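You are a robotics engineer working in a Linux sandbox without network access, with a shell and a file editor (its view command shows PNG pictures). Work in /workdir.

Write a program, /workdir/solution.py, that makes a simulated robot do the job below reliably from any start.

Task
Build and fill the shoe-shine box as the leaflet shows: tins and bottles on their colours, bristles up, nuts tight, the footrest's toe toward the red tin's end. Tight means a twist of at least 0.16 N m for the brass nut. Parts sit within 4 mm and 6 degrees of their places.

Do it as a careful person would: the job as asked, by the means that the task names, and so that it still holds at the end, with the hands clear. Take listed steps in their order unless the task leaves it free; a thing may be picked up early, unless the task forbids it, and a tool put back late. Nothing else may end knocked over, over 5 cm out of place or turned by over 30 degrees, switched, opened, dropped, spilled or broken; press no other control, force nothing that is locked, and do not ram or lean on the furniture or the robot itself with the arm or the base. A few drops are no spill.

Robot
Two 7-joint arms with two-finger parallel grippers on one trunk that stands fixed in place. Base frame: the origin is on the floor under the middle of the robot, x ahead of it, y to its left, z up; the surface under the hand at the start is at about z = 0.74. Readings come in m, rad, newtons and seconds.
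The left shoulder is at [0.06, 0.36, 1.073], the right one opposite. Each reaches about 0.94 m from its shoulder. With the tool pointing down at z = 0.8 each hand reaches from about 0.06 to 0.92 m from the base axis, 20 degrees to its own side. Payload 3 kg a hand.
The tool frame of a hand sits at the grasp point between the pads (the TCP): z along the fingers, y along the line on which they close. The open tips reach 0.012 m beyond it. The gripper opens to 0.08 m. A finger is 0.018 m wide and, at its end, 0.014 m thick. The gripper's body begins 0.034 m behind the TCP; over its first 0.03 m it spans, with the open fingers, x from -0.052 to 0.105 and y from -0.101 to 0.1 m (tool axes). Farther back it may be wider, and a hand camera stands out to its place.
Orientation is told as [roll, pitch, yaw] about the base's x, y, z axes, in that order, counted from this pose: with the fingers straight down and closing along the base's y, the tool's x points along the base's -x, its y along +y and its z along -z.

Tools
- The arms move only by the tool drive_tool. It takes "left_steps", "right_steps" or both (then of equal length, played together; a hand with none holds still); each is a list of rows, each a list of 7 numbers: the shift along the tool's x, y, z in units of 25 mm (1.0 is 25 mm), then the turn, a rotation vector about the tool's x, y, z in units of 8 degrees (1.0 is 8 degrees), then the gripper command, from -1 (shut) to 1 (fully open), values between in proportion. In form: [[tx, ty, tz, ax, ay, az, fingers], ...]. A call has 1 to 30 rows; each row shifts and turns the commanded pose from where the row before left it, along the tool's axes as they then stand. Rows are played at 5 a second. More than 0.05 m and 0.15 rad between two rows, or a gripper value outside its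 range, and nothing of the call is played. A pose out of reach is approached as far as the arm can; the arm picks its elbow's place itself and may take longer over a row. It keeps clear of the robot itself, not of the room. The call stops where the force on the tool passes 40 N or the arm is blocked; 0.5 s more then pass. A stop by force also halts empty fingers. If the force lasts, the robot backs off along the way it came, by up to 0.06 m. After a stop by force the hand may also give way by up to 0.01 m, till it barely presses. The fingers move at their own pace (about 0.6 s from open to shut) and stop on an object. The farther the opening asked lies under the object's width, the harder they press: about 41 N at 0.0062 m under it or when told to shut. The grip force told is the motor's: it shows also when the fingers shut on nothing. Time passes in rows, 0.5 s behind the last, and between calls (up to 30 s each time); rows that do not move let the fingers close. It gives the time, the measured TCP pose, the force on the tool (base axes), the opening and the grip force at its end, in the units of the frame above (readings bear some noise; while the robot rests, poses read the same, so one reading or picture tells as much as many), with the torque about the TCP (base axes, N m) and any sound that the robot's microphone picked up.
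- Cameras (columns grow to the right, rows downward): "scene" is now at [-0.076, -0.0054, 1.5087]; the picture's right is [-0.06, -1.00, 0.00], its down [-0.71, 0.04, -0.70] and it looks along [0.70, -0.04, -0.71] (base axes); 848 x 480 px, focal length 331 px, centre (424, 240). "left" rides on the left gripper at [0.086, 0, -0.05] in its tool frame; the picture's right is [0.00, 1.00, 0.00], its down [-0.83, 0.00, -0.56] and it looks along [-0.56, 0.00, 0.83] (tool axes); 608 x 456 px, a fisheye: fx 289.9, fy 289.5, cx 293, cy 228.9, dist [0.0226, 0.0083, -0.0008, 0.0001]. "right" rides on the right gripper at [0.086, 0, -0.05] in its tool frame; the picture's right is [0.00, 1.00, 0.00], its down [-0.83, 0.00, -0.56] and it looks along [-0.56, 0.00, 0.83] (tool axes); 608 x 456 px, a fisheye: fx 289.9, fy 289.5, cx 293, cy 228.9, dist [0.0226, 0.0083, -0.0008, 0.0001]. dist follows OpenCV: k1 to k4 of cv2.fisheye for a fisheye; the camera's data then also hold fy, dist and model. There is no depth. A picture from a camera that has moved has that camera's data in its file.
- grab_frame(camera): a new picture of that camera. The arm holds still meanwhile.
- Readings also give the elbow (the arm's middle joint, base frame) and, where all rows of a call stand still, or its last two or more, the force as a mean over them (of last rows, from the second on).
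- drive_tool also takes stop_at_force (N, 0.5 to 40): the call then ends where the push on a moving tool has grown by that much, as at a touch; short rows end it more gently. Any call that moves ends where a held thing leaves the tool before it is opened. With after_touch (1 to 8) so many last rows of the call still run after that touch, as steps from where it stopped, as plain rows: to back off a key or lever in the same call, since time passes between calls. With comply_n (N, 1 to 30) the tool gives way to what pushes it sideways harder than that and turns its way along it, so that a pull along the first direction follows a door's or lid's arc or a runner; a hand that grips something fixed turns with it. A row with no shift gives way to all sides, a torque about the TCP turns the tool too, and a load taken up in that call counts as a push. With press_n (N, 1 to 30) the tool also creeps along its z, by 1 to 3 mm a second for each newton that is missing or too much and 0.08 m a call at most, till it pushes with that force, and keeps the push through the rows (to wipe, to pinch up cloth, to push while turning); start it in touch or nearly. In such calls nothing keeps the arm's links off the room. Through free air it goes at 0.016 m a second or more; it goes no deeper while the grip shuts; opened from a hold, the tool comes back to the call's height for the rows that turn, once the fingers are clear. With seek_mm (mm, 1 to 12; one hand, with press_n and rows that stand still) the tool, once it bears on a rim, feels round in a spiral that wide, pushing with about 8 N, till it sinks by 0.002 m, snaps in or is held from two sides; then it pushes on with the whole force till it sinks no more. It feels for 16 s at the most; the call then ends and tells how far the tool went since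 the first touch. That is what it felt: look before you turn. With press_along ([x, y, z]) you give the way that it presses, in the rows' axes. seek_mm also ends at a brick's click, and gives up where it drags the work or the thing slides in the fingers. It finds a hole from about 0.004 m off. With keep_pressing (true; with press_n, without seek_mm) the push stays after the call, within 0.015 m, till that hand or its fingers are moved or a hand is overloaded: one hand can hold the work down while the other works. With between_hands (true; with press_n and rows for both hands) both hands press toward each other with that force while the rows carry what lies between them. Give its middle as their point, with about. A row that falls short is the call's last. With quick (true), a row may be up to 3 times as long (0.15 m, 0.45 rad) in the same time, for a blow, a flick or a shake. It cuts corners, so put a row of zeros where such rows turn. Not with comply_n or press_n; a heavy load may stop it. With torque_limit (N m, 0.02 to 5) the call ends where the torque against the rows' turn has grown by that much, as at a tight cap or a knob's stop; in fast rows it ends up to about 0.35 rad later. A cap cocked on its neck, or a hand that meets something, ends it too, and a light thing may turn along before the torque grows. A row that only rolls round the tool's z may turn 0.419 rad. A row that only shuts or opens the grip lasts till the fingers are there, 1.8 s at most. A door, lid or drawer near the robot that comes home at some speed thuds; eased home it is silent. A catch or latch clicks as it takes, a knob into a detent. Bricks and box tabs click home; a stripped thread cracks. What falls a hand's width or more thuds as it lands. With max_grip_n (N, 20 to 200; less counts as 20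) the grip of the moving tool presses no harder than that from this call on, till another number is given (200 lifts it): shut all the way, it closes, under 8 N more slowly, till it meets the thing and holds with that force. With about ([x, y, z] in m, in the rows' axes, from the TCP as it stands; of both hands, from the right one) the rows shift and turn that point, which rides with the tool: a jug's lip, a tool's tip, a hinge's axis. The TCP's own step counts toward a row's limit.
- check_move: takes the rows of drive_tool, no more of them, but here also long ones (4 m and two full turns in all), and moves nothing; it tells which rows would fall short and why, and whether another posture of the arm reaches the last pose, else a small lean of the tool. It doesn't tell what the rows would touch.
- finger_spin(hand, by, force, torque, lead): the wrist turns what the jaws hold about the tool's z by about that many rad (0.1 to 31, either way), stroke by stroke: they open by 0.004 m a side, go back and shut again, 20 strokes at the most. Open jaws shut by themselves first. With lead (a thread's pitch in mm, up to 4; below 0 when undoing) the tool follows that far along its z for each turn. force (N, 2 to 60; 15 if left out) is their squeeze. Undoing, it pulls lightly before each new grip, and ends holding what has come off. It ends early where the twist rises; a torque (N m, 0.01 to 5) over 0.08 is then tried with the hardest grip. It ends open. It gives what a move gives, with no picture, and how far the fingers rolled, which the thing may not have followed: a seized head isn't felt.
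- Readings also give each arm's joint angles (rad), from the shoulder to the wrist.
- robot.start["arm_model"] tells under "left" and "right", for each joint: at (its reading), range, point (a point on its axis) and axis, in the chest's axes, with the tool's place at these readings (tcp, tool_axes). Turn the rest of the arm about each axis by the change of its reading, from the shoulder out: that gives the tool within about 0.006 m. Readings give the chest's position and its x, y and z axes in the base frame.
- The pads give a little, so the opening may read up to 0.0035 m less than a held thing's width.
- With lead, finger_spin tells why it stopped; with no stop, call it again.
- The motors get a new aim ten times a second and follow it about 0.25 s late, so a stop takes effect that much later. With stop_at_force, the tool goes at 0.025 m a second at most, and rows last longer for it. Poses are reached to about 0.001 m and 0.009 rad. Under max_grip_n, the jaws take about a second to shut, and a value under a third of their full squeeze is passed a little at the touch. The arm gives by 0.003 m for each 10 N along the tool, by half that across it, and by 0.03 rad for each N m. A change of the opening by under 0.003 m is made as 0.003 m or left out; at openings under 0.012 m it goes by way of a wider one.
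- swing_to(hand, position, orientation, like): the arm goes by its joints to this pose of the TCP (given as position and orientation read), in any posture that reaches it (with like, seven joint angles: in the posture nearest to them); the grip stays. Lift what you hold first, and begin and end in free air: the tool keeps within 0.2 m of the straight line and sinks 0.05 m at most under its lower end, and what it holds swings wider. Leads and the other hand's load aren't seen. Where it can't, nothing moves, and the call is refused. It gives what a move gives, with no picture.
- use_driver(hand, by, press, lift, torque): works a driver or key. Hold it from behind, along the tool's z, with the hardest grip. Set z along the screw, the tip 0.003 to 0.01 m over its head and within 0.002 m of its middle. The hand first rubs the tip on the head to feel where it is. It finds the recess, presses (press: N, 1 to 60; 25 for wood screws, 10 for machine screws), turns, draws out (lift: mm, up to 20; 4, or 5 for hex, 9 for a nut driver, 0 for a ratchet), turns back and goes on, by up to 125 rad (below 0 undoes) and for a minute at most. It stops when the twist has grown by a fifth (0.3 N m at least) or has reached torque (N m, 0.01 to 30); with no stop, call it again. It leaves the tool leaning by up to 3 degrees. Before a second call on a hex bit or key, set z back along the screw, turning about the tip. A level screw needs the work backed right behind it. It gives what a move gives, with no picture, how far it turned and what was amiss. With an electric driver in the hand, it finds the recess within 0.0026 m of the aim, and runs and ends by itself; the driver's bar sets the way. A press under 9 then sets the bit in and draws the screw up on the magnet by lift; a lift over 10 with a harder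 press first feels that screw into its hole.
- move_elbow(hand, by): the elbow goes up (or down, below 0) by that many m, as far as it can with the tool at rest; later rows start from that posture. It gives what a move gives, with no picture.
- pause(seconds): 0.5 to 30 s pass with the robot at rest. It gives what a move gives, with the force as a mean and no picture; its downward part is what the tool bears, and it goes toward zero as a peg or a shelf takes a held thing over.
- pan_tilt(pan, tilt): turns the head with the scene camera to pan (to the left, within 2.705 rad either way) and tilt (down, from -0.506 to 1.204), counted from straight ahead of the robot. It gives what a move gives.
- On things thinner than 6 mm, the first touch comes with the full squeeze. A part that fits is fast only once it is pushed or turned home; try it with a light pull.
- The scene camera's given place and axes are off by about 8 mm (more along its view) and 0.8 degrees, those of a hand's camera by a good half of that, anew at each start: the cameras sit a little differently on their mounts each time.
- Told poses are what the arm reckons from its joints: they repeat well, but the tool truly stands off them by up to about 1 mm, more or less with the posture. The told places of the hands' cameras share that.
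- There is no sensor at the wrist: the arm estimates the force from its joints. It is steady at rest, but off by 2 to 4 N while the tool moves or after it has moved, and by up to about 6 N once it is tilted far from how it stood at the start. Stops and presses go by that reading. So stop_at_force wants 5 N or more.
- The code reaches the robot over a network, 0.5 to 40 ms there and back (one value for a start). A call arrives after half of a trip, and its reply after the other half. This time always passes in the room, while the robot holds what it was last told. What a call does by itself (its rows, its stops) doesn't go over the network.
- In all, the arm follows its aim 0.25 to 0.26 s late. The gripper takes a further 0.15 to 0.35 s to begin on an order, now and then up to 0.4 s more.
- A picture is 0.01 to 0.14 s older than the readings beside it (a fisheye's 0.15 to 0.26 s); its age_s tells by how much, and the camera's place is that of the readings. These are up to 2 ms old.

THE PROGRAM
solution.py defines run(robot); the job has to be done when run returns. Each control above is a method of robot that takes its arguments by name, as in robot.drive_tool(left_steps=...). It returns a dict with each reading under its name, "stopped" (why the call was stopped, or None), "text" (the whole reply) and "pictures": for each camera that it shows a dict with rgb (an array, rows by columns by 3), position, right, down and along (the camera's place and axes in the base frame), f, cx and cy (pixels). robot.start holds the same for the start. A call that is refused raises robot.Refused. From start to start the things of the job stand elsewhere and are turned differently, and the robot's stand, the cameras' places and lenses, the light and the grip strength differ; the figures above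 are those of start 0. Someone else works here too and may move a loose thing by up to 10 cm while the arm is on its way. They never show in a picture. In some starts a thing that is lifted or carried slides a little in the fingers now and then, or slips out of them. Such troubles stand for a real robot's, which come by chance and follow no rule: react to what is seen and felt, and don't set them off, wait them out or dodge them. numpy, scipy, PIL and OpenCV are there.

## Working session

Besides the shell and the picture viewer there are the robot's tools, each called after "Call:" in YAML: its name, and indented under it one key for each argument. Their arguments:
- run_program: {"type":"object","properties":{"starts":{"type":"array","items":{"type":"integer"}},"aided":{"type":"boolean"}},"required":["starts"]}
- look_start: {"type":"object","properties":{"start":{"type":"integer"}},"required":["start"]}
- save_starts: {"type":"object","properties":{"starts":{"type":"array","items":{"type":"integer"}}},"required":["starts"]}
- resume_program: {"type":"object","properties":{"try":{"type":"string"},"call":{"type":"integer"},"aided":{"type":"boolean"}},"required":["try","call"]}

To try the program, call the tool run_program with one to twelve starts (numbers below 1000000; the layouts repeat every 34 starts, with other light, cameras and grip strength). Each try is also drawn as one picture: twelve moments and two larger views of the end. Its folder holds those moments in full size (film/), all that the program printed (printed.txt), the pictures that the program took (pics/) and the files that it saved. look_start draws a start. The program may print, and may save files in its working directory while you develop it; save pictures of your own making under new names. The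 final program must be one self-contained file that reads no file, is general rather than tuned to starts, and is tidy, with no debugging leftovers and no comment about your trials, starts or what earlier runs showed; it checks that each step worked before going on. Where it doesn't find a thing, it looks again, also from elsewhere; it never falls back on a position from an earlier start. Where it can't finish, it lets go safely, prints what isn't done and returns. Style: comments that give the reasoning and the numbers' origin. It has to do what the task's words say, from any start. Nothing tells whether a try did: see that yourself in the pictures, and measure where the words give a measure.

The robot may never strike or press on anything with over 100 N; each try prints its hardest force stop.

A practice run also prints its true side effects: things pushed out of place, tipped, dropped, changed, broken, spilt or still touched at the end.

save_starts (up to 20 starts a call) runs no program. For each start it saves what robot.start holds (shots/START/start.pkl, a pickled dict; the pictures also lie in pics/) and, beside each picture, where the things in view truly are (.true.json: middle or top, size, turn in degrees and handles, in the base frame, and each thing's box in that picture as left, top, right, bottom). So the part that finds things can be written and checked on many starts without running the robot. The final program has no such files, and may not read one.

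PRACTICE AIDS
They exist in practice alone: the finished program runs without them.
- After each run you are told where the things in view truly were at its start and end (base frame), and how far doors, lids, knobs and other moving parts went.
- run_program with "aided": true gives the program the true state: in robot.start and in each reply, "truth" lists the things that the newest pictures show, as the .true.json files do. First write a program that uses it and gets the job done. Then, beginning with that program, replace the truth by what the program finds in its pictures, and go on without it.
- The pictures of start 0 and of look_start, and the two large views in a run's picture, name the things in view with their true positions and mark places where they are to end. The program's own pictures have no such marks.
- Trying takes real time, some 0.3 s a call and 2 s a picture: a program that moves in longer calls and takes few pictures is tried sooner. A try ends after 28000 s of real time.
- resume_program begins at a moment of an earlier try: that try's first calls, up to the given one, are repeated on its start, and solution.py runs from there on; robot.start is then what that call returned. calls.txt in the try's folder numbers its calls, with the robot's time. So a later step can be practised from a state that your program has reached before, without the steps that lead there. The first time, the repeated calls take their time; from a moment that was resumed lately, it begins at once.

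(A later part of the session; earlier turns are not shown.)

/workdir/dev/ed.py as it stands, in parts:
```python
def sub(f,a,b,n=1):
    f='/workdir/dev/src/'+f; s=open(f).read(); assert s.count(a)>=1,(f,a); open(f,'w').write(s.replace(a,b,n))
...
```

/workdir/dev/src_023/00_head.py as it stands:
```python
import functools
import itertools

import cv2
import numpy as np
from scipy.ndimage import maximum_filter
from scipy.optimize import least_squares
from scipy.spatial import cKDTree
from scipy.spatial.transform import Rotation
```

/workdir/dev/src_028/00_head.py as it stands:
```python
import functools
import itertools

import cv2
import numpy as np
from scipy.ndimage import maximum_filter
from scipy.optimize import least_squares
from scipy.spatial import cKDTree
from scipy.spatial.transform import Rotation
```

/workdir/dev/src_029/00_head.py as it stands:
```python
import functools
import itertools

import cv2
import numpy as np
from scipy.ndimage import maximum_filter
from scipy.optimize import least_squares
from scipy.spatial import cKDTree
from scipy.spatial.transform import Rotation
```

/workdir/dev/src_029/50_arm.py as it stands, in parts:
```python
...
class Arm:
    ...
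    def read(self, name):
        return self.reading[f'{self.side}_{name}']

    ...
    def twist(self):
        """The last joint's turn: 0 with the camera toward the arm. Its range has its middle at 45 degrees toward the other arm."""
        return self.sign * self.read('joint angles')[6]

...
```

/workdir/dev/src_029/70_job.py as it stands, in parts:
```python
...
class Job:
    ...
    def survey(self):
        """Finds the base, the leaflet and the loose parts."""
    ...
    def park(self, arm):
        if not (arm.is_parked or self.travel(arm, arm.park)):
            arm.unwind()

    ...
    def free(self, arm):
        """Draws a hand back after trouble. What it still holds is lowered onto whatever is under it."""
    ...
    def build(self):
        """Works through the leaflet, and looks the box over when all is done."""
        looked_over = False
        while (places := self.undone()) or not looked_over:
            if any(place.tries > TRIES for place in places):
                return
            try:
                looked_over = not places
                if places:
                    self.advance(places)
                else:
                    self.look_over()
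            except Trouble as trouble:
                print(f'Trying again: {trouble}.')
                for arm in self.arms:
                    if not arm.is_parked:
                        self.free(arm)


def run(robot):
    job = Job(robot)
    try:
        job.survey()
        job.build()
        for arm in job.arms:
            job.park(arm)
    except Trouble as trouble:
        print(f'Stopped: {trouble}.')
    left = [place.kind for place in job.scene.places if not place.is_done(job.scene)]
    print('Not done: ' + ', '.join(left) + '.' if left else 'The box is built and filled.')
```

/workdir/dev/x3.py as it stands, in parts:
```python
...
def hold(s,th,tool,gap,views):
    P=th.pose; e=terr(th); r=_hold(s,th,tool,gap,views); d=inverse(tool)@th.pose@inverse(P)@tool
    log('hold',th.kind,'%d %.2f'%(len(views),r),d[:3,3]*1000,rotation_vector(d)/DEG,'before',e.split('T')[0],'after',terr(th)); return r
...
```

```bash
cd /workdir/dev; cat src/50_arm.py; cat build.sh; cat x3.py
```

```text
# ---------------------------------------------------------------------------
# The arms. Outside this class every pose is in the box's axes. Each arm has
# its own pose of the box, which takes up that arm's errors of about 1 mm.
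# ---------------------------------------------------------------------------

DOWN = np.diag([-1.0, 1.0, -1.0, 1.0])   # the tool at orientation [0, 0, 0]
FULL_OPENING = 80 * MM
STRETCH = 0.713      # shoulder to wrist; the straight arm has 0.719 m
TWIST = 156 * DEG    # the last joint goes 164 degrees either way from its middle
STEEPEST = 62 * DEG  # the most that a hand leans near the table; farther, its wrist comes down on things
BALLS = np.array([0.07, 0.115, 0.09, 0.1, 0.11, 0.12, 0.13])   # radii round the fingers, the hand at any twist, the forearm
HIGH = 0.36          # from this height a held end board swings clear of the finished box
ELBOW_UP = [0.0, -0.2, 0.0, 2.3, 0.0, 1.0, 0.0]   # joint angles of a hand that points down before its shoulder
SHORT = 'it fell short of its aim'


class Trouble(Exception):
    """A step did not go as planned. The job looks again and tries anew."""


def across(v, axis):
    return v - axis * np.sum(v * axis, -1, keepdims=True)


class Arm:
    def __init__(self, robot, side):
        self.robot, self.side, self.sign = robot, side, 1 if side == 'left' else -1
        self.other = None
        self.reading = robot.start
        self.box = np.eye(4)
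        self.mount, self.gain = np.eye(4), 1.0
        self.told_aim = self.told
        self.opening = FULL_OPENING
        self.load = self.hold = None   # the thing in the fingers, and its pose in the tool's axes

    def read(self, name):
        return self.reading[f'{self.side}_{name}']

    @property
    def told(self):
        return frame(self.read('position'), Rotation.from_euler('xyz', self.read('orientation')).as_rotvec()) @ DOWN

    @property
    def pose(self):
        return inverse(self.box) @ self.told

    @property
    def aim(self):
        return inverse(self.box) @ self.told_aim

    @property
    def gap(self):
        return self.read('finger_gap')

    @property
    def downward(self):
        """Straight down, in the tool's axes."""
        return [float(v) for v in -self.pose[2, :3]]

    @property
    def shoulder(self):
        return carry(inverse(self.box), (0.06, 0.36 * self.sign, 1.073))

    @property
    def elbow(self):
        return carry(inverse(self.box), self.read('elbow'))

    @property
    def park(self):
        """High on the arm's own side, out of the other arm's way and of the head camera's view."""
        return inverse(self.box) @ shift(0.4, 0.52 * self.sign, 1.08) @ DOWN

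    @property
    def is_parked(self):
        return apart(self.pose, self.park)[0] < 20 * MM

    @property
    def twist(self):
        """The last joint's turn: 0 with the camera toward the arm. Its range has its middle at 45 degrees toward the other arm."""
        return self.sign * self.read('joint angles')[6]

    def posture(self, poses):
        """For tool poses, with the elbow up: the distance from shoulder to wrist, the twist, and the wrist's bend.

        By the arm's model the wrist lies 0.207 m behind the TCP and 0.088 m beside the tool's axis. Upper arm and
        forearm are 0.327 and 0.393 m long, and the forearm's axis dips 12 degrees more than the line between its ends.
        """
        x, z = poses[..., :3, 0], poses[..., :3, 2]
        out = poses[..., :3, 3] - 0.207 * z - self.shoulder
        wrist = out - 0.088 * unit(across(out, z))
        stretch = np.linalg.norm(wrist, axis=-1, keepdims=True)
        dip = (np.arccos(np.clip((stretch ** 2 + 0.393 ** 2 - 0.327 ** 2) / (2 * 0.393 * stretch), -1, 1))
               + 12 * DEG - np.arcsin(wrist[..., 2:] / stretch))
        level = unit(across(wrist, UP))
        bend = np.arcsin(np.sum(z * (-level * np.sin(dip) - UP * np.cos(dip)), -1))
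        # When the tool leans sideways, the elbow takes about a third of that on itself and the wrist the rest.
        side = across(0.7 * (level * np.cos(dip) - UP * np.sin(dip)) + 0.3 * unit(out), z)
        twist = np.arctan2(np.sum(np.cross(side, x) * z, -1), -np.sum(side * x, -1))
        middle = -45 * DEG * self.sign
        return stretch[..., 0], middle + wrapped(twist - middle), bend

    def effort(self, poses, steepest=STEEPEST):
        """How awkward tool poses are for this arm; infinite where it cannot take them.

        A wrist that is nearly straight flips over at the least lean to a side, and then hangs at its joints' ends.
        """
        stretch, twist, bend = self.posture(poses)
        off_middle = abs(twist + 45 * DEG * self.sign)
        lean = np.arccos(np.clip(-poses[..., 2, 2], -1, 1))
        effort = ((np.maximum(stretch - 0.67, 0) / 0.03) ** 2 + (off_middle / (135 * DEG)) ** 6 + (lean / (50 * DEG)) ** 2
                  + (np.maximum(25 * DEG - bend, 0) / (17 * DEG)) ** 2)
        possible = (stretch < STRETCH) & (off_middle < TWIST) & (lean < steepest) & (bend > -15 * DEG)
        # The parked arm has to leave room for a rise from the pose, too.
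        possible[possible] = self.room(poses[possible], self.other.park[None]) > 60 * MM
        return np.where(possible, effort, np.inf)

    def balls(self, poses, aside=0.0):
        """For tool poses, the middles of BALLS. The elbow is taken to stand over the middle between shoulder and wrist, or that far aside."""
        tcp, z = poses[..., :3, 3], poses[..., :3, 2]
        wrist = tcp - 0.207 * z
        forearm = (self.shoulder - wrist) / 2 + 0.2 * UP + aside
        return np.stack([tcp - 0.01 * z, tcp - 0.08 * z] + [wrist + share * forearm for share in np.linspace(0, 1, 5)], -2)

    def room(self, poses, other_poses):
        """For each tool pose, the least distance to the other arm at any of its poses, with its elbow as far aside as now."""
        other = self.other
        theirs = other.balls(other_poses, other.elbow - other.balls(other.pose)[-1])
        gaps = np.linalg.norm(self.balls(poses)[:, None, :, None] - theirs[:, None], axis=-1)
        return (gaps - BALLS - BALLS[:, None]).min((1, 2, 3))

    def within_reach(self, pose):
        """The pose, drawn toward the shoulder as far as needed."""
        for _ in range(4):
            excess = self.posture(pose)[0] - STRETCH
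            if excess > 0:
                pose = frame(unit((self.shoulder - pose[:3, 3]) * (1, 1, 0)) * (excess + 0.2 * MM)) @ pose
        return pose

    def row(self, a, b):
        step = inverse(a) @ b
        fingers = np.clip(2 * self.opening / FULL_OPENING - 1, -1, 1)
        return [float(v) for v in (*step[:3, 3] / (25 * MM), *rotation_vector(step) / (8 * DEG), fingers)]

    def call(self, tool, **arguments):
        try:
            self.reading = getattr(self.robot, tool)(**arguments)
        except self.robot.Refused as refusal:
            raise Trouble(f'{tool} was refused: {refusal}') from refusal
        if self.load:
            self.load.pose = self.pose @ self.hold
        return self.reading

    def drive(self, poses, step=35 * MM, swing=7.5 * DEG, **options):
        """Goes through the poses in rows no longer than step and swing. Returns why it stopped, or None."""
        path = [self.told_aim]
        for goal in poses:
            goal = self.box @ goal
            distance, angle = apart(path[-1], goal)
            # What is met on the way down cannot give way, so that way is taken at no more than 75 mm/s.
            sinking = (path[-1][2, 3] - goal[2, 3]) / (15 * MM)
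            count = max(1, int(np.ceil(max(distance / step, angle / swing, sinking) - 1e-6)))
            path += [between(path[-1], goal, (k + 1) / count) for k in range(count)]
        rows = [self.row(a, b) for a, b in zip(path, path[1:])]
        for part in np.array_split(np.arange(len(rows)), int(np.ceil(len(rows) / 30))):
            stopped = self.call('drive_tool', **{f'{self.side}_steps': [rows[k] for k in part]}, **options)['stopped']
            # The robot counts rows on from its own aim, not from where the tool stands. That aim is
            # the path's end as long as the arm followed; otherwise the tool's place is the best guess.
            self.told_aim = path[part[-1] + 1]
            distance, angle = apart(self.told, self.told_aim)
            if stopped or distance > 5 * MM or angle > 2 * DEG:
                self.told_aim = self.told
            if stopped or distance > 12 * MM or angle > 5 * DEG:
                return stopped or SHORT
        return None

    def move(self, poses, **options):
        """A move through free air, which has to arrive."""
        stopped = self.drive(poses, **options)
        if stopped:
            raise Trouble(f'the {self.side} arm was stopped: {stopped}')

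    def raise_elbow(self):
        """The elbow stays wherever leaning moves have left it. It is put back up once it has swung 30 degrees aside."""
        side = carry(turn(z=self.twist), (0.088, 0, -0.207))
        line = unit(carry(self.pose, side) - self.shoulder)
        if unit(across(self.elbow - self.shoulder, line)) @ unit(across(UP, line)) < np.cos(30 * DEG):
            self.call('move_elbow', hand=self.side, by=0.3)

    def twist_to(self, twist):
        """Turns the hand about its own axis, the way round that the last joint has room for."""
        for _ in range(3):
            change = twist - self.twist
            if abs(change) > 10 * DEG:
                self.drive([self.aim @ turn(z=-change * share) for share in (1 / 3, 2 / 3, 1)])

    def unwind(self):
        """Parks the arm from any posture, by its joints."""
        for _ in range(12):
            # With a joint at its end, each call plays only one row.
            if self.pose[2, 3] < HIGH - 12 * MM:
                self.drive([self.within_reach(shift(z=HIGH - self.aim[2, 3]) @ self.aim)], stop_at_force=20)
        over = self.box @ shift(z=HIGH - self.park[2, 3]) @ self.park
        stopped = self.call('swing_to', hand=self.side, position=over[:3, 3].tolist(), orientation=[0, 0, 0], like=ELBOW_UP)['stopped']
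        self.told_aim = self.told
        if stopped:
            raise Trouble(f'the {self.side} arm was stopped: {stopped}')
        self.move([self.park])

    def settle(self, goal, within=0.35 * MM):
        """Brings the tool to a pose more exactly than a plain move does. Returns whether it got near.

        The arm leaves out changes under about 1 mm or half a degree, so it is led off by 3 mm and
        1.5 degrees, toward its shoulder, and comes back in one row, until it lands well.
        """
        off = nudged(goal, np.array([-3, 3 * self.sign, 3]) * MM, np.array([-1.5 * self.sign, -1.5, 1.5]) * DEG)
        for attempt in range(7):
            self.told_aim = between(self.told_aim, self.told, 1 / (1 + attempt) if attempt < 2 else 0.35)
            self.move([off] * 3 + [goal])
            miss = self.pose @ inverse(goal)
            if (np.linalg.norm(self.pose[:2, 3] - goal[:2, 3]) < within
                    and np.linalg.norm(rotation_vector(miss)) < within / 0.1):
                break
        return apart(self.pose, goal)[0] < 3 * MM

    def grip(self, opening):
        self.opening = float(np.clip(opening, 0, FULL_OPENING))
        self.drive([self.aim] * 2)

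    def back_off(self, by=60 * MM):
        """Draws the open fingers off a thing, slowly as long as they are beside it."""
        start = self.aim
        self.move([start @ shift(z=-25 * MM)], step=8 * MM)
        self.move([start @ shift(z=-by)])

    def look(self, *near):
        """A picture from the hand's camera. near names the other arm if its hand may be in the picture."""
        # The picture is up to 0.26 s older than the readings, so the arm has to have stood for that long.
        self.call('pause', seconds=0.5)
        picture = self.robot.grab_frame(camera=self.side)['pictures'][self.side]
        view = View(picture, self.mount, [(hand_shape(round(self.gap / MM)), self.told)], self.gain)
        view.rebase(self.box)
        view.in_front += [(hand_shape(round(arm.gap / MM), True), arm.pose) for arm in near]
        return view
#!/bin/bash
# build.sh [extra files appended]
cd /workdir/dev
python3 - "$@" <<'PY'
import sys,glob
parts=[open(f).read().strip('\n') for f in sorted(glob.glob('src/[0-8]*.py'))+sys.argv[1:]]
open('/workdir/solution.py','w').write('\n\n\n'.join(parts)+'\n')
PY
python3 -m py_compile /workdir/solution.py; wc -l /workdir/solution.py
import pickle,time,traceback
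np.set_printoptions(suppress=True,precision=1,linewidth=200)
NAMES={'small black polish tin':'black tin','small brown polish tin':'brown tin','small red polish tin':'red tin','white lotion bottle':'white bottle','blue lotion bottle':'blue bottle','round dauber':'dauber','buffing brush':'brush','bridge board':'bridge','cast footrest':'footrest','brass nut':'nut','pale divider':'divider','side board':'side board','end board':'end board'}
MAXT,MAXTROUBLE=4000,25
class Enough(BaseException): pass
D=dict(trouble=0,depth=0,t=0,n=0,calls=0,truth=None,job=None,tag='')
def log(*a):
    with open('log.txt','a') as f: print('%4d %6.1f'%(D['calls'],D['t']),' '*D['depth'],*a,file=f)
def ps(T): return '-' if T is None else '%s t%.1f y%.1f'%(T[:3,3]*1000,tilt(T)/DEG,heading(T[:2,0])/DEG)
def brief(a):
    if isinstance(a,Thing): return a.kind
    if isinstance(a,Place): return 'P:'+a.kind
    if isinstance(a,Arm): return a.side
    if isinstance(a,Leg): return '%s c%.1f g%s l%.0f %s'%(a.arm.side,a.cost,a.grasp.pose[:3,3]*1000,np.arctan2(-a.grasp.pose[0,2],-a.grasp.pose[2,2])/DEG,'place' if a.place else 'via '+ps(a.goal))
    if isinstance(a,np.ndarray): return ps(a) if a.shape==(4,4) else str(a*1000)
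    if isinstance(a,list): return '[%s]'%','.join(brief(b) for b in a) if a and not isinstance(a[0],View) else ''
    if isinstance(a,float): return '%.4f'%a
    return '' if isinstance(a,Grasp) else str(a)
def wrap(cls,name,ret=False):
    f=getattr(cls,name)
    def g(self,*a,**k):
        log(name,*[brief(b) for b in a]); D['trouble']+=name in('free','hunt'); D['depth']+=1; D['tag']=name
        try: r=f(self,*a,**k)
        except Trouble as e: log('TROUBLE',name,str(e)[:300]); raise
        finally: D['depth']-=1
        if ret: log(' ->',brief(r))
        return r
    setattr(cls,name,g)
for n in 'review hunt carry set_down spin tighten free hand_over put_back'.split(): wrap(Job,n)
for n in 'lower'.split(): wrap(Job,n,True)
def terr(th):
    j=D['job']
    if not D['truth'] or th.pose is None or 'B' not in D: return ''
    c=[(carry(inverse(D['B']),t['centre']),t) for t in D['truth'] if NAMES.get(t['name'])==th.kind]
    if not c: return 'unseen'
    q,t=min(c,key=lambda e:np.linalg.norm(e[0]-th.centre)); return 'err%s T%s Y%s'%((th.centre-q)*1000,t.get('tilt'),t.get('yaw'))
class Spy:
    def __init__(s,r): s.r=r; s.start=r.start; s.Refused=r.Refused
    def __getattr__(s,name):
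        def g(**k):
            r=getattr(s.r,name)(**k); D['calls']+=1; D['t']=r.get('time',D['t'])
            if D['t']>MAXT or D['trouble']>MAXTROUBLE: raise Enough()
            if name=='grab_frame' and r.get('truth'):
                D['truth']=r['truth']; c=[t for t in r['truth'] if t['name']=='bridge board']
                if c and 'B' not in D: D['B']=shift(c[0]['centre'][0]+.16,c[0]['centre'][1],.766)
            if name=='move_elbow': log('elbow',k['hand'])
            elif r.get('stopped') or r.get('heard') or name=='finger_spin' or 'seek_mm' in k or any('out of reach' in a for a in r):
                h='left' if 'left_steps' in k or k.get('hand')=='left' else 'right'
                log('  *',name,{a:b for a,b in k.items() if not a.endswith('steps')},{a:b for a,b in r.items() if not a.startswith(('left_','right_','chest','truth','pictures','text','head','time'))},r.get(h+'_wrist_force'),r.get(h+'_finger_gap'))
            return r
        return g
_look=Arm.look
def look(a,*near):
    v=_look(a,*near); D['n']+=1; sc=D['job'].scene
    ok,jpg=cv2.imencode('.png',v.rgb.astype(np.uint8))
    pickle.dump(dict(view={k:w for k,w in v.__dict__.items() if k not in('smooth','slopes','in_front','rgb')}|dict(mount=v.mount.copy()),png=jpg,tool=a.pose,gap=a.gap,things=[(t.kind,t.pose,bool(t.place)) for t in sc.things],base=sc.base.pose,leaflet=sc.leaflet.pose,hold=a.hold if a.load else None,load=a.load and sc.things.index(a.load),truth=D['truth'],B=D.get('B'),box=a.box),open('v_%03d.pkl'%D['n'],'wb'))
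    log('look',D['n'],a.side,'gap %.1f'%(a.gap*1000),'q7 %.0f'%(a.read('joint angles')[6]/DEG),'model %.0f bend %.0f'%(a.sign*a.posture(a.pose)[1]/DEG,a.posture(a.pose)[2]/DEG),'q56',np.round(np.array(a.read('joint angles'))[4:6]/DEG),'elb',(a.elbow-a.balls(a.pose)[-1])*1000//1,'miss %.1f %.1f'%(apart(a.pose,a.aim)[0]*1000,apart(a.pose,a.aim)[1]/DEG)); return v
Arm.look=look
_refit=Scene.refit
def refit(s,th,views,wide=False):
    old=th.pose; r=_refit(s,th,views,wide)
    log('refit',th.kind,'P' if th.place else '','None' if r is None else '%.2f d%s a%.1f'%(r,(th.centre-carry(old,th.shape.centre))*1000,apart(old,th.pose)[1]/DEG),terr(th) if r else ''); return r
Scene.refit=refit
_track=Scene.base_in
def track(s,views):
    r=_track(s,views); log('base',*(['-'] if r is None else [r[:3,3]*1000,rotation_vector(r)/DEG*10])); return r
Scene.base_in=track
_search=Scene.search
def search(s,things,views,region):
    t0=time.time(); _search(s,things,views,region)
    for t in things: log('found',t.kind,ps(t.pose),'' if t.pose is None else '%.2f'%likeness(views,t.shape,t.pose,s.others(t))[0],terr(t))
    if things: log('search took %.0f'%(time.time()-t0),'leaflet',ps(s.leaflet.pose))
Scene.search=search
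_hold=Scene.fit_held
def hold(s,th,tool,gap,views):
    P=th.pose; e=terr(th); r=_hold(s,th,tool,gap,views); d=inverse(tool)@th.pose@inverse(P)@tool
    log('hold',th.kind,'%d %.2f'%(len(views),r),d[:3,3]*1000,rotation_vector(d)/DEG,'before',e.split('T')[0],'after',terr(th)); return r
Scene.fit_held=hold
_side=side_view
def side_view(a,sc,m):
    t0=time.time(); w=_side(a,sc,m); log('side','%.1fs'%(time.time()-t0),ps(w)); return w
wrap(Arm,'unwind')
_travel=Job.travel
def travel(j,a,g):
    r=_travel(j,a,g)
    if not r: log('NOTRAVEL',a.side,ps(g),ps(a.pose),np.round(np.array(a.read('joint angles'))/DEG))
    return r
Job.travel=travel
_cal=Job.calibrate_arm
def cal(j,a,g):
    r=_cal(j,a,g); log('calibrated',a.side,a.box[:3,3]*1000,a.mount[:3,3]*1000,a.gain*100); return r
Job.calibrate_arm=cal
_init=Job.__init__
def init(j,robot):
    D['job']=j; _init(j,Spy(robot))
Job.__init__=init
_run=run
def run(robot):
    try: _run(robot)
    except Enough: log('ENOUGH'); print('cut short')
    except Exception: log(traceback.format_exc()); raise
    sc=D['job'].scene; log('END',[(p.kind,p.tries) for p in sc.places if p.tries>1],[p.kind for p in sc.places if not p.is_done(sc)])
```

```bash
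cd /workdir/dev; cat src/65_places.py; head -60 src/10_geom.py; grep -n '^# ' src/*.py | grep -v -- '----' | head -80
```

```text
# ---------------------------------------------------------------------------
# The leaflet's steps
# ---------------------------------------------------------------------------


class Place:
    """Where a part belongs. mouth is the height over its seat at which the part first meets its holder."""

    def __init__(self, kind, x, y, z, yaw, mouth):
        self.kind, self.mouth = kind, mouth * MM
        self.seat = shift(x * MM, y * MM, z * MM) @ turn(z=yaw * DEG)
        self.tries = 0
        self.tight = False

    def filler(self, scene):
        return next((thing for thing in scene.things if thing.place is self), None)

    def is_done(self, scene):
        return self.filler(scene) is not None and (self.tight or self.kind != 'nut')

    def goal(self, scene):
        """The part's pose there. Boards have about 1 mm of play, so what goes on them follows them as they stand."""
        nominal = scene.base.pose @ self.seat
        placed = [t for t in scene.things if t.place]
        studs = [carry(t.pose, (0, 0, STUD_TOP * MM)) for t in placed if t.kind == 'end board']
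        bridges = [t.pose for t in placed if t.kind == 'bridge']
        if self.kind == 'bridge' and len(studs) == 2:
            middle, along = np.mean(studs, 0), studs[0] - studs[1]
        elif self.kind == 'nut' and len(studs) == 2:
            middle, along = min(studs, key=lambda stud: np.linalg.norm(stud - nominal[:3, 3])), nominal[:3, 0]
        elif self.kind == 'footrest' and bridges:
            middle, along = bridges[0][:3, 3], bridges[0][:3, 0]
        else:
            return nominal
        return frame((*middle[:2], nominal[2, 3]), (0, 0, heading(along * np.sign(along @ nominal[:3, 0]))))

    def holds(self, scene, thing):
        """Whether a part sits here. The holders keep a seated part within 3 mm; the job allows 4 mm and 6 degrees."""
        off = inverse(self.goal(scene)) @ thing.pose
        if self.kind == 'nut' and not self.tight:
            # A nut is in place as soon as it is on its stud, however far up.
            off[2, 3] -= np.clip(off[2, 3], 0, self.mouth - 4 * MM)
        skew = tilt(off) if is_round(self.kind) else min(apart(off @ like, np.eye(4))[1] for like in SYMMETRIES[self.kind])
        return np.linalg.norm(off[:3, 3]) < 3.8 * MM and skew < 5 * DEG


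def leaflet_steps():
    """The places, step by step. Within a step the order is free; the far side comes first, while it is easy to reach."""

    def seats(*kinds):
        return [Place(kind, *SEATS[kind], 0, 90, FRAME_HEIGHT) for kind in kinds]

    deck = END_HEIGHT + BRIDGE_HEIGHT
    return [seats('red tin', 'brown tin', 'black tin'),
            seats('brush', 'dauber', 'blue bottle', 'white bottle'),
            [Place('divider', 0, 0, 0, 90, FORK_HEIGHT)],
            [Place('side board', x, 0, 0, 90, POST_HEIGHT) for x in (76, -76)],
            [Place('end board', 0, y, 0, 0, POST_HEIGHT) for y in (-STUD_Y, STUD_Y)],
            [Place('bridge', 0, 0, END_HEIGHT, 90, STUD_TOP - END_HEIGHT)],
            [Place('nut', 0, y, deck, 0, STUD_TOP - deck) for y in (-STUD_Y, STUD_Y)],
            # The toe points to the red tin's end.
            [Place('footrest', 0, 0, deck, 90 * np.sign(SEATS['red tin'][1]), PEG_LENGTH)]]


def choose_leg(arms, scene, places):
    """The next carry toward filling one of these places: (place, thing, leg)."""
    loose = [t for t in scene.things if not t.place and t.pose is not None]

    def parts(place):
        # Of two like parts, one that has fallen across the place has to go first.
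        like, column = [t for t in loose if t.kind == place.kind], bounding_block(SHAPES[place.kind]) + [0, 0, 0, 0, 0, HIGH]
        return [t for t in like if block_distance(carry(inverse(place.goal(scene)) @ t.pose, t.shape.points), column) < 5 * MM] or like

    def to_place(place, thing, *without):
        return plan_carry(arms, scene.obstacles(*without), thing, place, place.goal(scene))

    def to_open_ground(thing, *without, **options):
        return None if is_level(thing.pose) else plan_aside(arms, scene.obstacles(thing, *without), thing, **options)

    for place in places:
        # One that has fallen goes before one that still stands, which would hem it in.
        if plans := [(t, leg) for t in parts(place) if (leg := to_place(place, t, t))]:
            return place, *min(plans, key=lambda plan: plan[1].cost + 4 * (plan[1].place is None) - 20 * plan[0].dropped)
    # A part that lies askew is moved to open ground. Failing that, one or two loose neighbours that bar the hand are.
    wanted = [(place, thing) for place in places for thing in parts(place)]
    for place, thing in wanted:
        if leg := to_open_ground(thing, suits=lambda pose: to_place(place, Thing(thing.kind, pose), thing)):
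            return place, thing, leg
    for count, (place, thing) in itertools.product((1, 2), wanted):
        near = [t for t in sorted(loose, key=lambda t: np.linalg.norm(t.centre - thing.centre)) if t is not thing
                and np.linalg.norm(t.centre - [thing.centre, place.goal(scene)[:3, 3]], axis=1).min() < t.shape.radius + 0.13]
        for others in itertools.combinations(near, count):
            if to_place(place, thing, thing, *others) or to_open_ground(thing, *others):
                for other in others:
                    if leg := plan_aside(arms, scene.obstacles(other), other):
                        return place, other, leg
    for place, thing in wanted:
        if is_plank(thing.kind) and (leg := plan_drag(arms, scene.obstacles(thing), thing)):
            return place, thing, leg
    return places[0], None, None
# ---------------------------------------------------------------------------
# Poses are 4 x 4 matrices, lengths are metres unless they say mm.
# ---------------------------------------------------------------------------

MM = 0.001
DEG = np.pi / 180
UP = np.array([0.0, 0.0, 1.0])


def frame(position=(0, 0, 0), turn=(0, 0, 0)):
    """A pose from a position and a rotation vector."""
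    T = np.eye(4)
    T[:3, :3] = cv2.Rodrigues(np.array(turn, float))[0]
    T[:3, 3] = position
    return T


def shift(x=0.0, y=0.0, z=0.0):
    return frame((x, y, z))


def turn(x=0.0, y=0.0, z=0.0):
    return frame(turn=(x, y, z))


def inverse(T):
    out = np.eye(4)
    out[:3, :3] = T[:3, :3].T
    out[:3, 3] = -T[:3, 3] @ T[:3, :3]
    return out


def carry(T, points):
    return np.asarray(points) @ T[:3, :3].T + T[:3, 3]


def rotation_vector(T):
    return Rotation.from_matrix(T[:3, :3]).as_rotvec()


def nudged(T, move=(0, 0, 0), spin=(0, 0, 0), about=None):
    """T turned about a point (its own origin if none) and moved, both in the outer axes."""
    about = T[:3, 3] if about is None else np.asarray(about)
    return frame(about + move, spin) @ frame(-about) @ T


def between(A, B, share):
    """The pose that lies this share of the way from A to B."""
    return nudged(A, share * (B[:3, 3] - A[:3, 3]), share * rotation_vector(B @ inverse(A)))


def apart(A, B):
    """Distance and angle between two poses."""
    return np.linalg.norm(A[:3, 3] - B[:3, 3]), np.linalg.norm(rotation_vector(A @ inverse(B)))


def unit(v):
    return v / (np.linalg.norm(v, axis=-1, keepdims=True) + 1e-12)


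src/10_geom.py:2:# Poses are 4 x 4 matrices, lengths are metres unless they say mm.
src/10_geom.py:75:# Shapes: every thing is a few convex solids. The same shape serves to find
src/10_geom.py:76:# the thing in pictures, to tell what it hides and to keep the hands off it.
src/20_shapes.py:2:# The kit. All sizes are in mm and were measured in close pictures of the parts.
src/20_shapes.py:3:# A part's origin is the middle of the face that it stands on in the box.
src/20_shapes.py:44:# The box's axes: origin in the middle of the base's top, y along the box, the tins' row at -x.
src/20_shapes.py:73:# Each material from shade over plain light to glare, as a camera gives it once its colours are
src/20_shapes.py:74:# scaled so that the work board reads BOARD_COLOUR. Shade is warm, as its light comes off the board.
src/30_vision.py:2:# Pictures, and fitting shapes to their edges
src/35_base.py:2:# Finding the base, and with it the true places of the cameras
src/40_world.py:2:# What stands where
src/40_world.py:9:# The racks are part of the work board. Each is given by the pose of the part that stands in it.
src/45_find.py:2:# Searching pictures for things whose place is not known
src/47_scene.py:2:# The scene: what the pictures have shown of every part
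src/47_scene.py:5:# Likeness from which a part counts as plainly seen and as found, and under which it is in doubt and gone.
src/47_scene.py:8:# How a part may lie about, as turns about its x axis in degrees: upright, over the work board's
src/47_scene.py:9:# edge or against the leaflet, on its side, upside down. The footrest tips over its row of pegs.
src/47_scene.py:10:# The rarer a stance is, the more it has to beat the others by in likeness.
src/50_arm.py:2:# The arms. Outside this class every pose is in the box's axes. Each arm has
src/50_arm.py:3:# its own pose of the box, which takes up that arm's errors of about 1 mm.
src/60_plan.py:2:# Planning: which hand takes a thing, how, and by which way
src/60_plan.py:131:# An end board that lies flat is too wide for the fingers, and only its stud can be had. That holds best across the pads' whole width.
src/65_places.py:2:# The leaflet's steps
src/70_job.py:2:# The job
src/70_job.py:6:# N m, call by call; the third as a rule seats the nut. All are over the 0.16 that counts as tight. A weak grip slides at about 0.23.
src/70_job.py:12:# Offsets along and across a part (mm) for its attempts at a holder; the boards' play is 0.5 to 1 mm each way.
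```

```bash
cd /workdir/dev; python3 - <<'EOF'
import sys
sys.path.insert(0,'/workdir/dev')
from ed import sub
h=open('src/00_head.py').read()
doc='''"""Builds and fills the shoe-shine box.

The kit's parts are modelled by their shapes and colours. The head camera finds the base roughly; each hand's camera then
looks at it from four sides, which gives that arm the box's pose and its own camera's errors. The loose parts are found by
matching their shapes in the hands' pictures.

The leaflet's steps follow in their order: tins; brush, dauber and bottles; divider; side boards; end boards; bridge; nuts;
footrest. For each part a planner picks the hand and the grasp that have room both where the part stands and where it goes.
The part is looked at before it is taken, in the fingers, and once it is placed, and it is lowered until it is felt to sit.
The nuts are run down until they stand a tight nut's twist.

The job keeps no script of moves, only a scene of what is where. After a slip, a fall or a part that was moved, the scene is
brought up to date by looking, and the first step that is not done is planned anew.
"""

'''
if not h.startswith('"""'):
    open('src/00_head.py','w').write(doc+h)
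sub('70_job.py','''                    if not arm.is_parked:
                        self.free(arm)


def run(robot):
    job = Job(robot)
    try:
        job.survey()
        job.build()
        for arm in job.arms:
            job.park(arm)
    except Trouble as trouble:
        print(f'Stopped: {trouble}.')
''','''                    if not arm.is_parked:
                        self.free(arm)

    def withdraw(self):
        """Takes the hands clear of the work, each after it has set down what it may still hold."""
        for arm in self.arms:
            try:
                if arm.load:
                    self.free(arm)
                self.park(arm)
            except Trouble as trouble:
                print(f'The {arm.side} hand is not back at its side: {trouble}.')


def run(robot):
    job = Job(robot)
    try:
        job.survey()
        job.build()
    except Exception as error:
        # Whatever has ended the job, the hands must not be left in the work.
        print(f'Stopped: {error!r}.')
    job.withdraw()
''')
EOF
tail -30 src/70_job.py; cat ed.py; ./build.sh x3.py; export OMP_NUM_THREADS=1 OPENBLAS_NUM_THREADS=1; time python3 t21.py $(seq 0 33) 2>&1 | tail -40 | cut -c1-200
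```

```text
                else:
                    self.look_over()
            except Trouble as trouble:
                print(f'Trying again: {trouble}.')
                for arm in self.arms:
                    if not arm.is_parked:
                        self.free(arm)

    def withdraw(self):
        """Takes the hands clear of the work, each after it has set down what it may still hold."""
        for arm in self.arms:
            try:
                if arm.load:
                    self.free(arm)
                self.park(arm)
            except Trouble as trouble:
                print(f'The {arm.side} hand is not back at its side: {trouble}.')


def run(robot):
    job = Job(robot)
    try:
        job.survey()
        job.build()
    except Exception as error:
        # Whatever has ended the job, the hands must not be left in the work.
        print(f'Stopped: {error!r}.')
    job.withdraw()
    left = [place.kind for place in job.scene.places if not place.is_done(job.scene)]
    print('Not done: ' + ', '.join(left) + '.' if left else 'The box is built and filled.')
def sub(f,a,b,n=1):
    f='/workdir/dev/src/'+f; s=open(f).read(); assert s.count(a)>=1,(f,a); open(f,'w').write(s.replace(a,b,n))
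def span(f,a,b,new):
    f='/workdir/dev/src/'+f; s=open(f).read(); i=s.index(a); j=s.index(b,i) if b else len(s); open(f,'w').write(s[:i]+new+s[j:])
2708 /workdir/solution.py
0 [ 0.655 -0.04 ] 10s max 6 dauber:r 3.3 t94 g[-7, 0, 7] l105 b32,20 via[-125. -368.] t94 | dauber:r 5.2 t94 g[-8, 0, 50] l45 b12,52
1 [ 0.655 -0.04 ] 2s max 0 
2 [0.755 0.01 ] 3s max 0 dauber:r 3.5 t93 g[-8, 0, 42] l45 b35,41 via[-130. -355.] t0 | side board:r 6.4 t0 g[-90, 0, 44] l30 b27,45 | nut:r 0.7 t0 g[0, 0, 15] l0 b23,25 via[-175. -130.] t0
3 [0.655 0.01 ] 3s max 1 white bottle:r 2.4 t90 g[-4, 0, 47] l100 b38,32 via[ -77. -235.] t90 | white bottle:l 4.7 t90 g[-4, 0, 74] l50 b8,28
4 [ 0.655 -0.14 ] 2s max 0 
5 [ 0.655 -0.04 ] 2s max 0 
6 [ 0.705 -0.14 ] 2s max 0 footrest:r 9.2 t57 g[-33, 0, 40] l40 b73,-4
7 [ 0.655 -0.09 ] 4s max 1 dauber:r 3.4 t94 g[8, 0, 34] l105 b40,41 via[ 100. -357.] t94 | dauber:r 3.4 t94 g[-8, 0, 42] l35 b31,56 | footrest:r 8.7 t58 g[-33, 0, 40] l40 b-4,87 via[   0. -340.] t0
8 [0.655 0.01 ] 2s max 0 brush:r 5.4 t0 g[32, 0, 21] l0 b35,45 | white bottle:r 4.7 t90 g[-4, 0, 74] l40 b44,43
9 [ 0.655 -0.04 ] 3s max 1 red tin:r 1.0 t25 g[0, 0, 21] l0 b29,31 | white bottle:r 2.7 t90 g[-4, 0, 33] l95 b47,21 via[-107. -295.] t90 | white bottle:l 3.7 t90 g[-4, 0, 74] l40 b15,31
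10 [ 0.755 -0.09 ] 3s max 1 brush:r 6.4 t0 g[32, 0, 21] l0 b62,55 | white bottle:r 7.3 t91 g[4, 0, 14] l120 b26,31 via[-153. -288.] t90 | white bottle:r 3.3 t90 g[-4, 0, 47] l45 b18,35 via[-130. -340.
11 [0.755 0.01 ] 2s max 0 side board:r 6.4 t0 g[-90, 0, 44] l30 b27,45 | nut:r 0.7 t0 g[0, 0, 15] l0 b22,33 via[-175.    5.] t0
12 [ 0.755 -0.14 ] 3s max 1 white bottle:r 3.8 t49 g[4, 0, 33] l80 b21,25 via[-108. -212.] t90 | white bottle:r 4.8 t90 g[-4, 0, 74] l40 b24,8
13 [0.655 0.01 ] 2s max 0 
14 [ 0.655 -0.09 ] 2s max 0 
15 [ 0.755 -0.14 ] 2s max 0 brush:r 10.0 t0 g[32, 0, 21] l30 b44,29 via[ -85. -265.] t0
16 [ 0.655 -0.14 ] 3s max 1 white bottle:r 2.6 t52 g[-4, 0, 47] l65 b32,20 via[ -18. -182.] t90 | white bottle:r 4.4 t90 g[-4, 0, 74] l45 b20,42 | footrest:r 7.6 t49 g[-33, 0, 40] l30 b5,7
17 [ 0.655 -0.09 ] 2s max 0 footrest:r 6.8 t45 g[-33, 0, 40] l30 b7,77
18 [ 0.755 -0.09 ] 3s max 1 white bottle:r 3.4 t49 g[-4, 0, 47] l80 b24,22 via[-123. -333.] t90 | white bottle:r 4.8 t90 g[-4, 0, 74] l40 b17,10 | end board:l 6.5 t0 g[-36, 0, 112] l40 b32,28 | nut:r 
19 [0.705 0.01 ] 2s max 0 nut:r 0.7 t0 g[0, 0, 15] l0 b26,28 via[-175.    5.] t0
20 [0.755 0.01 ] 4s max 2 brush:r 6.2 t0 g[0, 0, 17] l10 b67,53 | dauber:r 5.9 t94 g[7, 0, 7] l120 b29,64 via[-132. -205.] t94 | dauber:l 7.8 t94 g[-8, 0, 50] l35 b-10,23 | side board:r 6.4 t0 g[-90, 
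21 [0.655 0.01 ] 3s max 1 white bottle:r 2.6 t90 g[4, 0, 33] l95 b44,26 via[ -86. -180.] t90 | white bottle:l 3.6 t90 g[-4, 0, 47] l40 b36,31
22 [0.755 0.01 ] 2s max 0 brush:r 3.0 t27 g[0, 0, 17] l0 b42,62 | white bottle:r 6.6 t91 g[-4, 0, 74] l45 b46,8 | side board:r 6.4 t0 g[-90, 0, 44] l30 b27,45 | nut:r 0.7 t0 g[0, 0, 15] l0 b31,33 via[
23 [ 0.705 -0.04 ] 2s max 0 dauber:r 3.5 t93 g[-8, 0, 42] l45 b44,32 via[ -85. -355.] t0
24 [ 0.655 -0.09 ] 2s max 0 black tin:l 1.7 t24 g[0, 0, 23] l10 b26,48
25 [0.655 0.01 ] 2s max 0 white bottle:r 5.3 t90 g[-4, 0, 74] l45 b45,40
26 [ 0.755 -0.04 ] 2s max 0 side board:r 4.0 t0 g[-75, 0, 38] l20 b35,52 | nut:r 0.7 t0 g[0, 0, 15] l0 b21,30 via[-175.    5.] t0
27 [ 0.755 -0.09 ] 5s max 2 white bottle:r 5.6 t90 g[4, 0, 14] l115 b29,41 via[ -63. -212.] t90 | white bottle:r 1.5 t90 g[4, 0, 33] l90 b32,27 via[-108. -302.] t90 | white bottle:r 4.8 t90 g[-4, 0, 7
28 [ 0.755 -0.09 ] 2s max 0 brush:r 8.2 t0 g[-32, 0, 21] l0 b59,55 | end board:l 6.5 t0 g[-36, 0, 112] l40 b32,28 | nut:r 0.8 t0 g[0, 0, 15] l0 b20,27 via[-175.    5.] t0
29 [0.655 0.01 ] 2s max 0 
30 [ 0.655 -0.04 ] 5s max 2 dauber:r 3.2 t94 g[-7, 0, 7] l105 b33,31 via[-132. -220.] t94 | dauber:l 6.8 t94 g[-8, 0, 56] l35 b-2,10 | white bottle:r 4.4 t90 g[-4, 0, 74] l45 b46,40
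31 [ 0.755 -0.04 ] 2s max 0 side board:r 4.0 t0 g[-75, 0, 38] l20 b35,52 | nut:r 0.7 t0 g[0, 0, 15] l0 b23,30 via[-175.    5.] t0
32 [ 0.755 -0.09 ] 2s max 0 end board:l 6.5 t0 g[-36, 0, 112] l40 b32,28 | nut:r 0.7 t0 g[0, 0, 15] l0 b21,27 via[-175.    5.] t0
33 [ 0.755 -0.09 ] 3s max 1 white bottle:r 5.8 t90 g[4, 0, 14] l115 b29,36 via[-153. -167.] t90 | white bottle:r 5.3 t90 g[-4, 0, 74] l40 b11,10 | end board:l 6.5 t0 g[-36, 0, 112] l40 b32,28 | nut:r 
real	1m33.642s
user	1m33.319s
sys	0m0.216s
```

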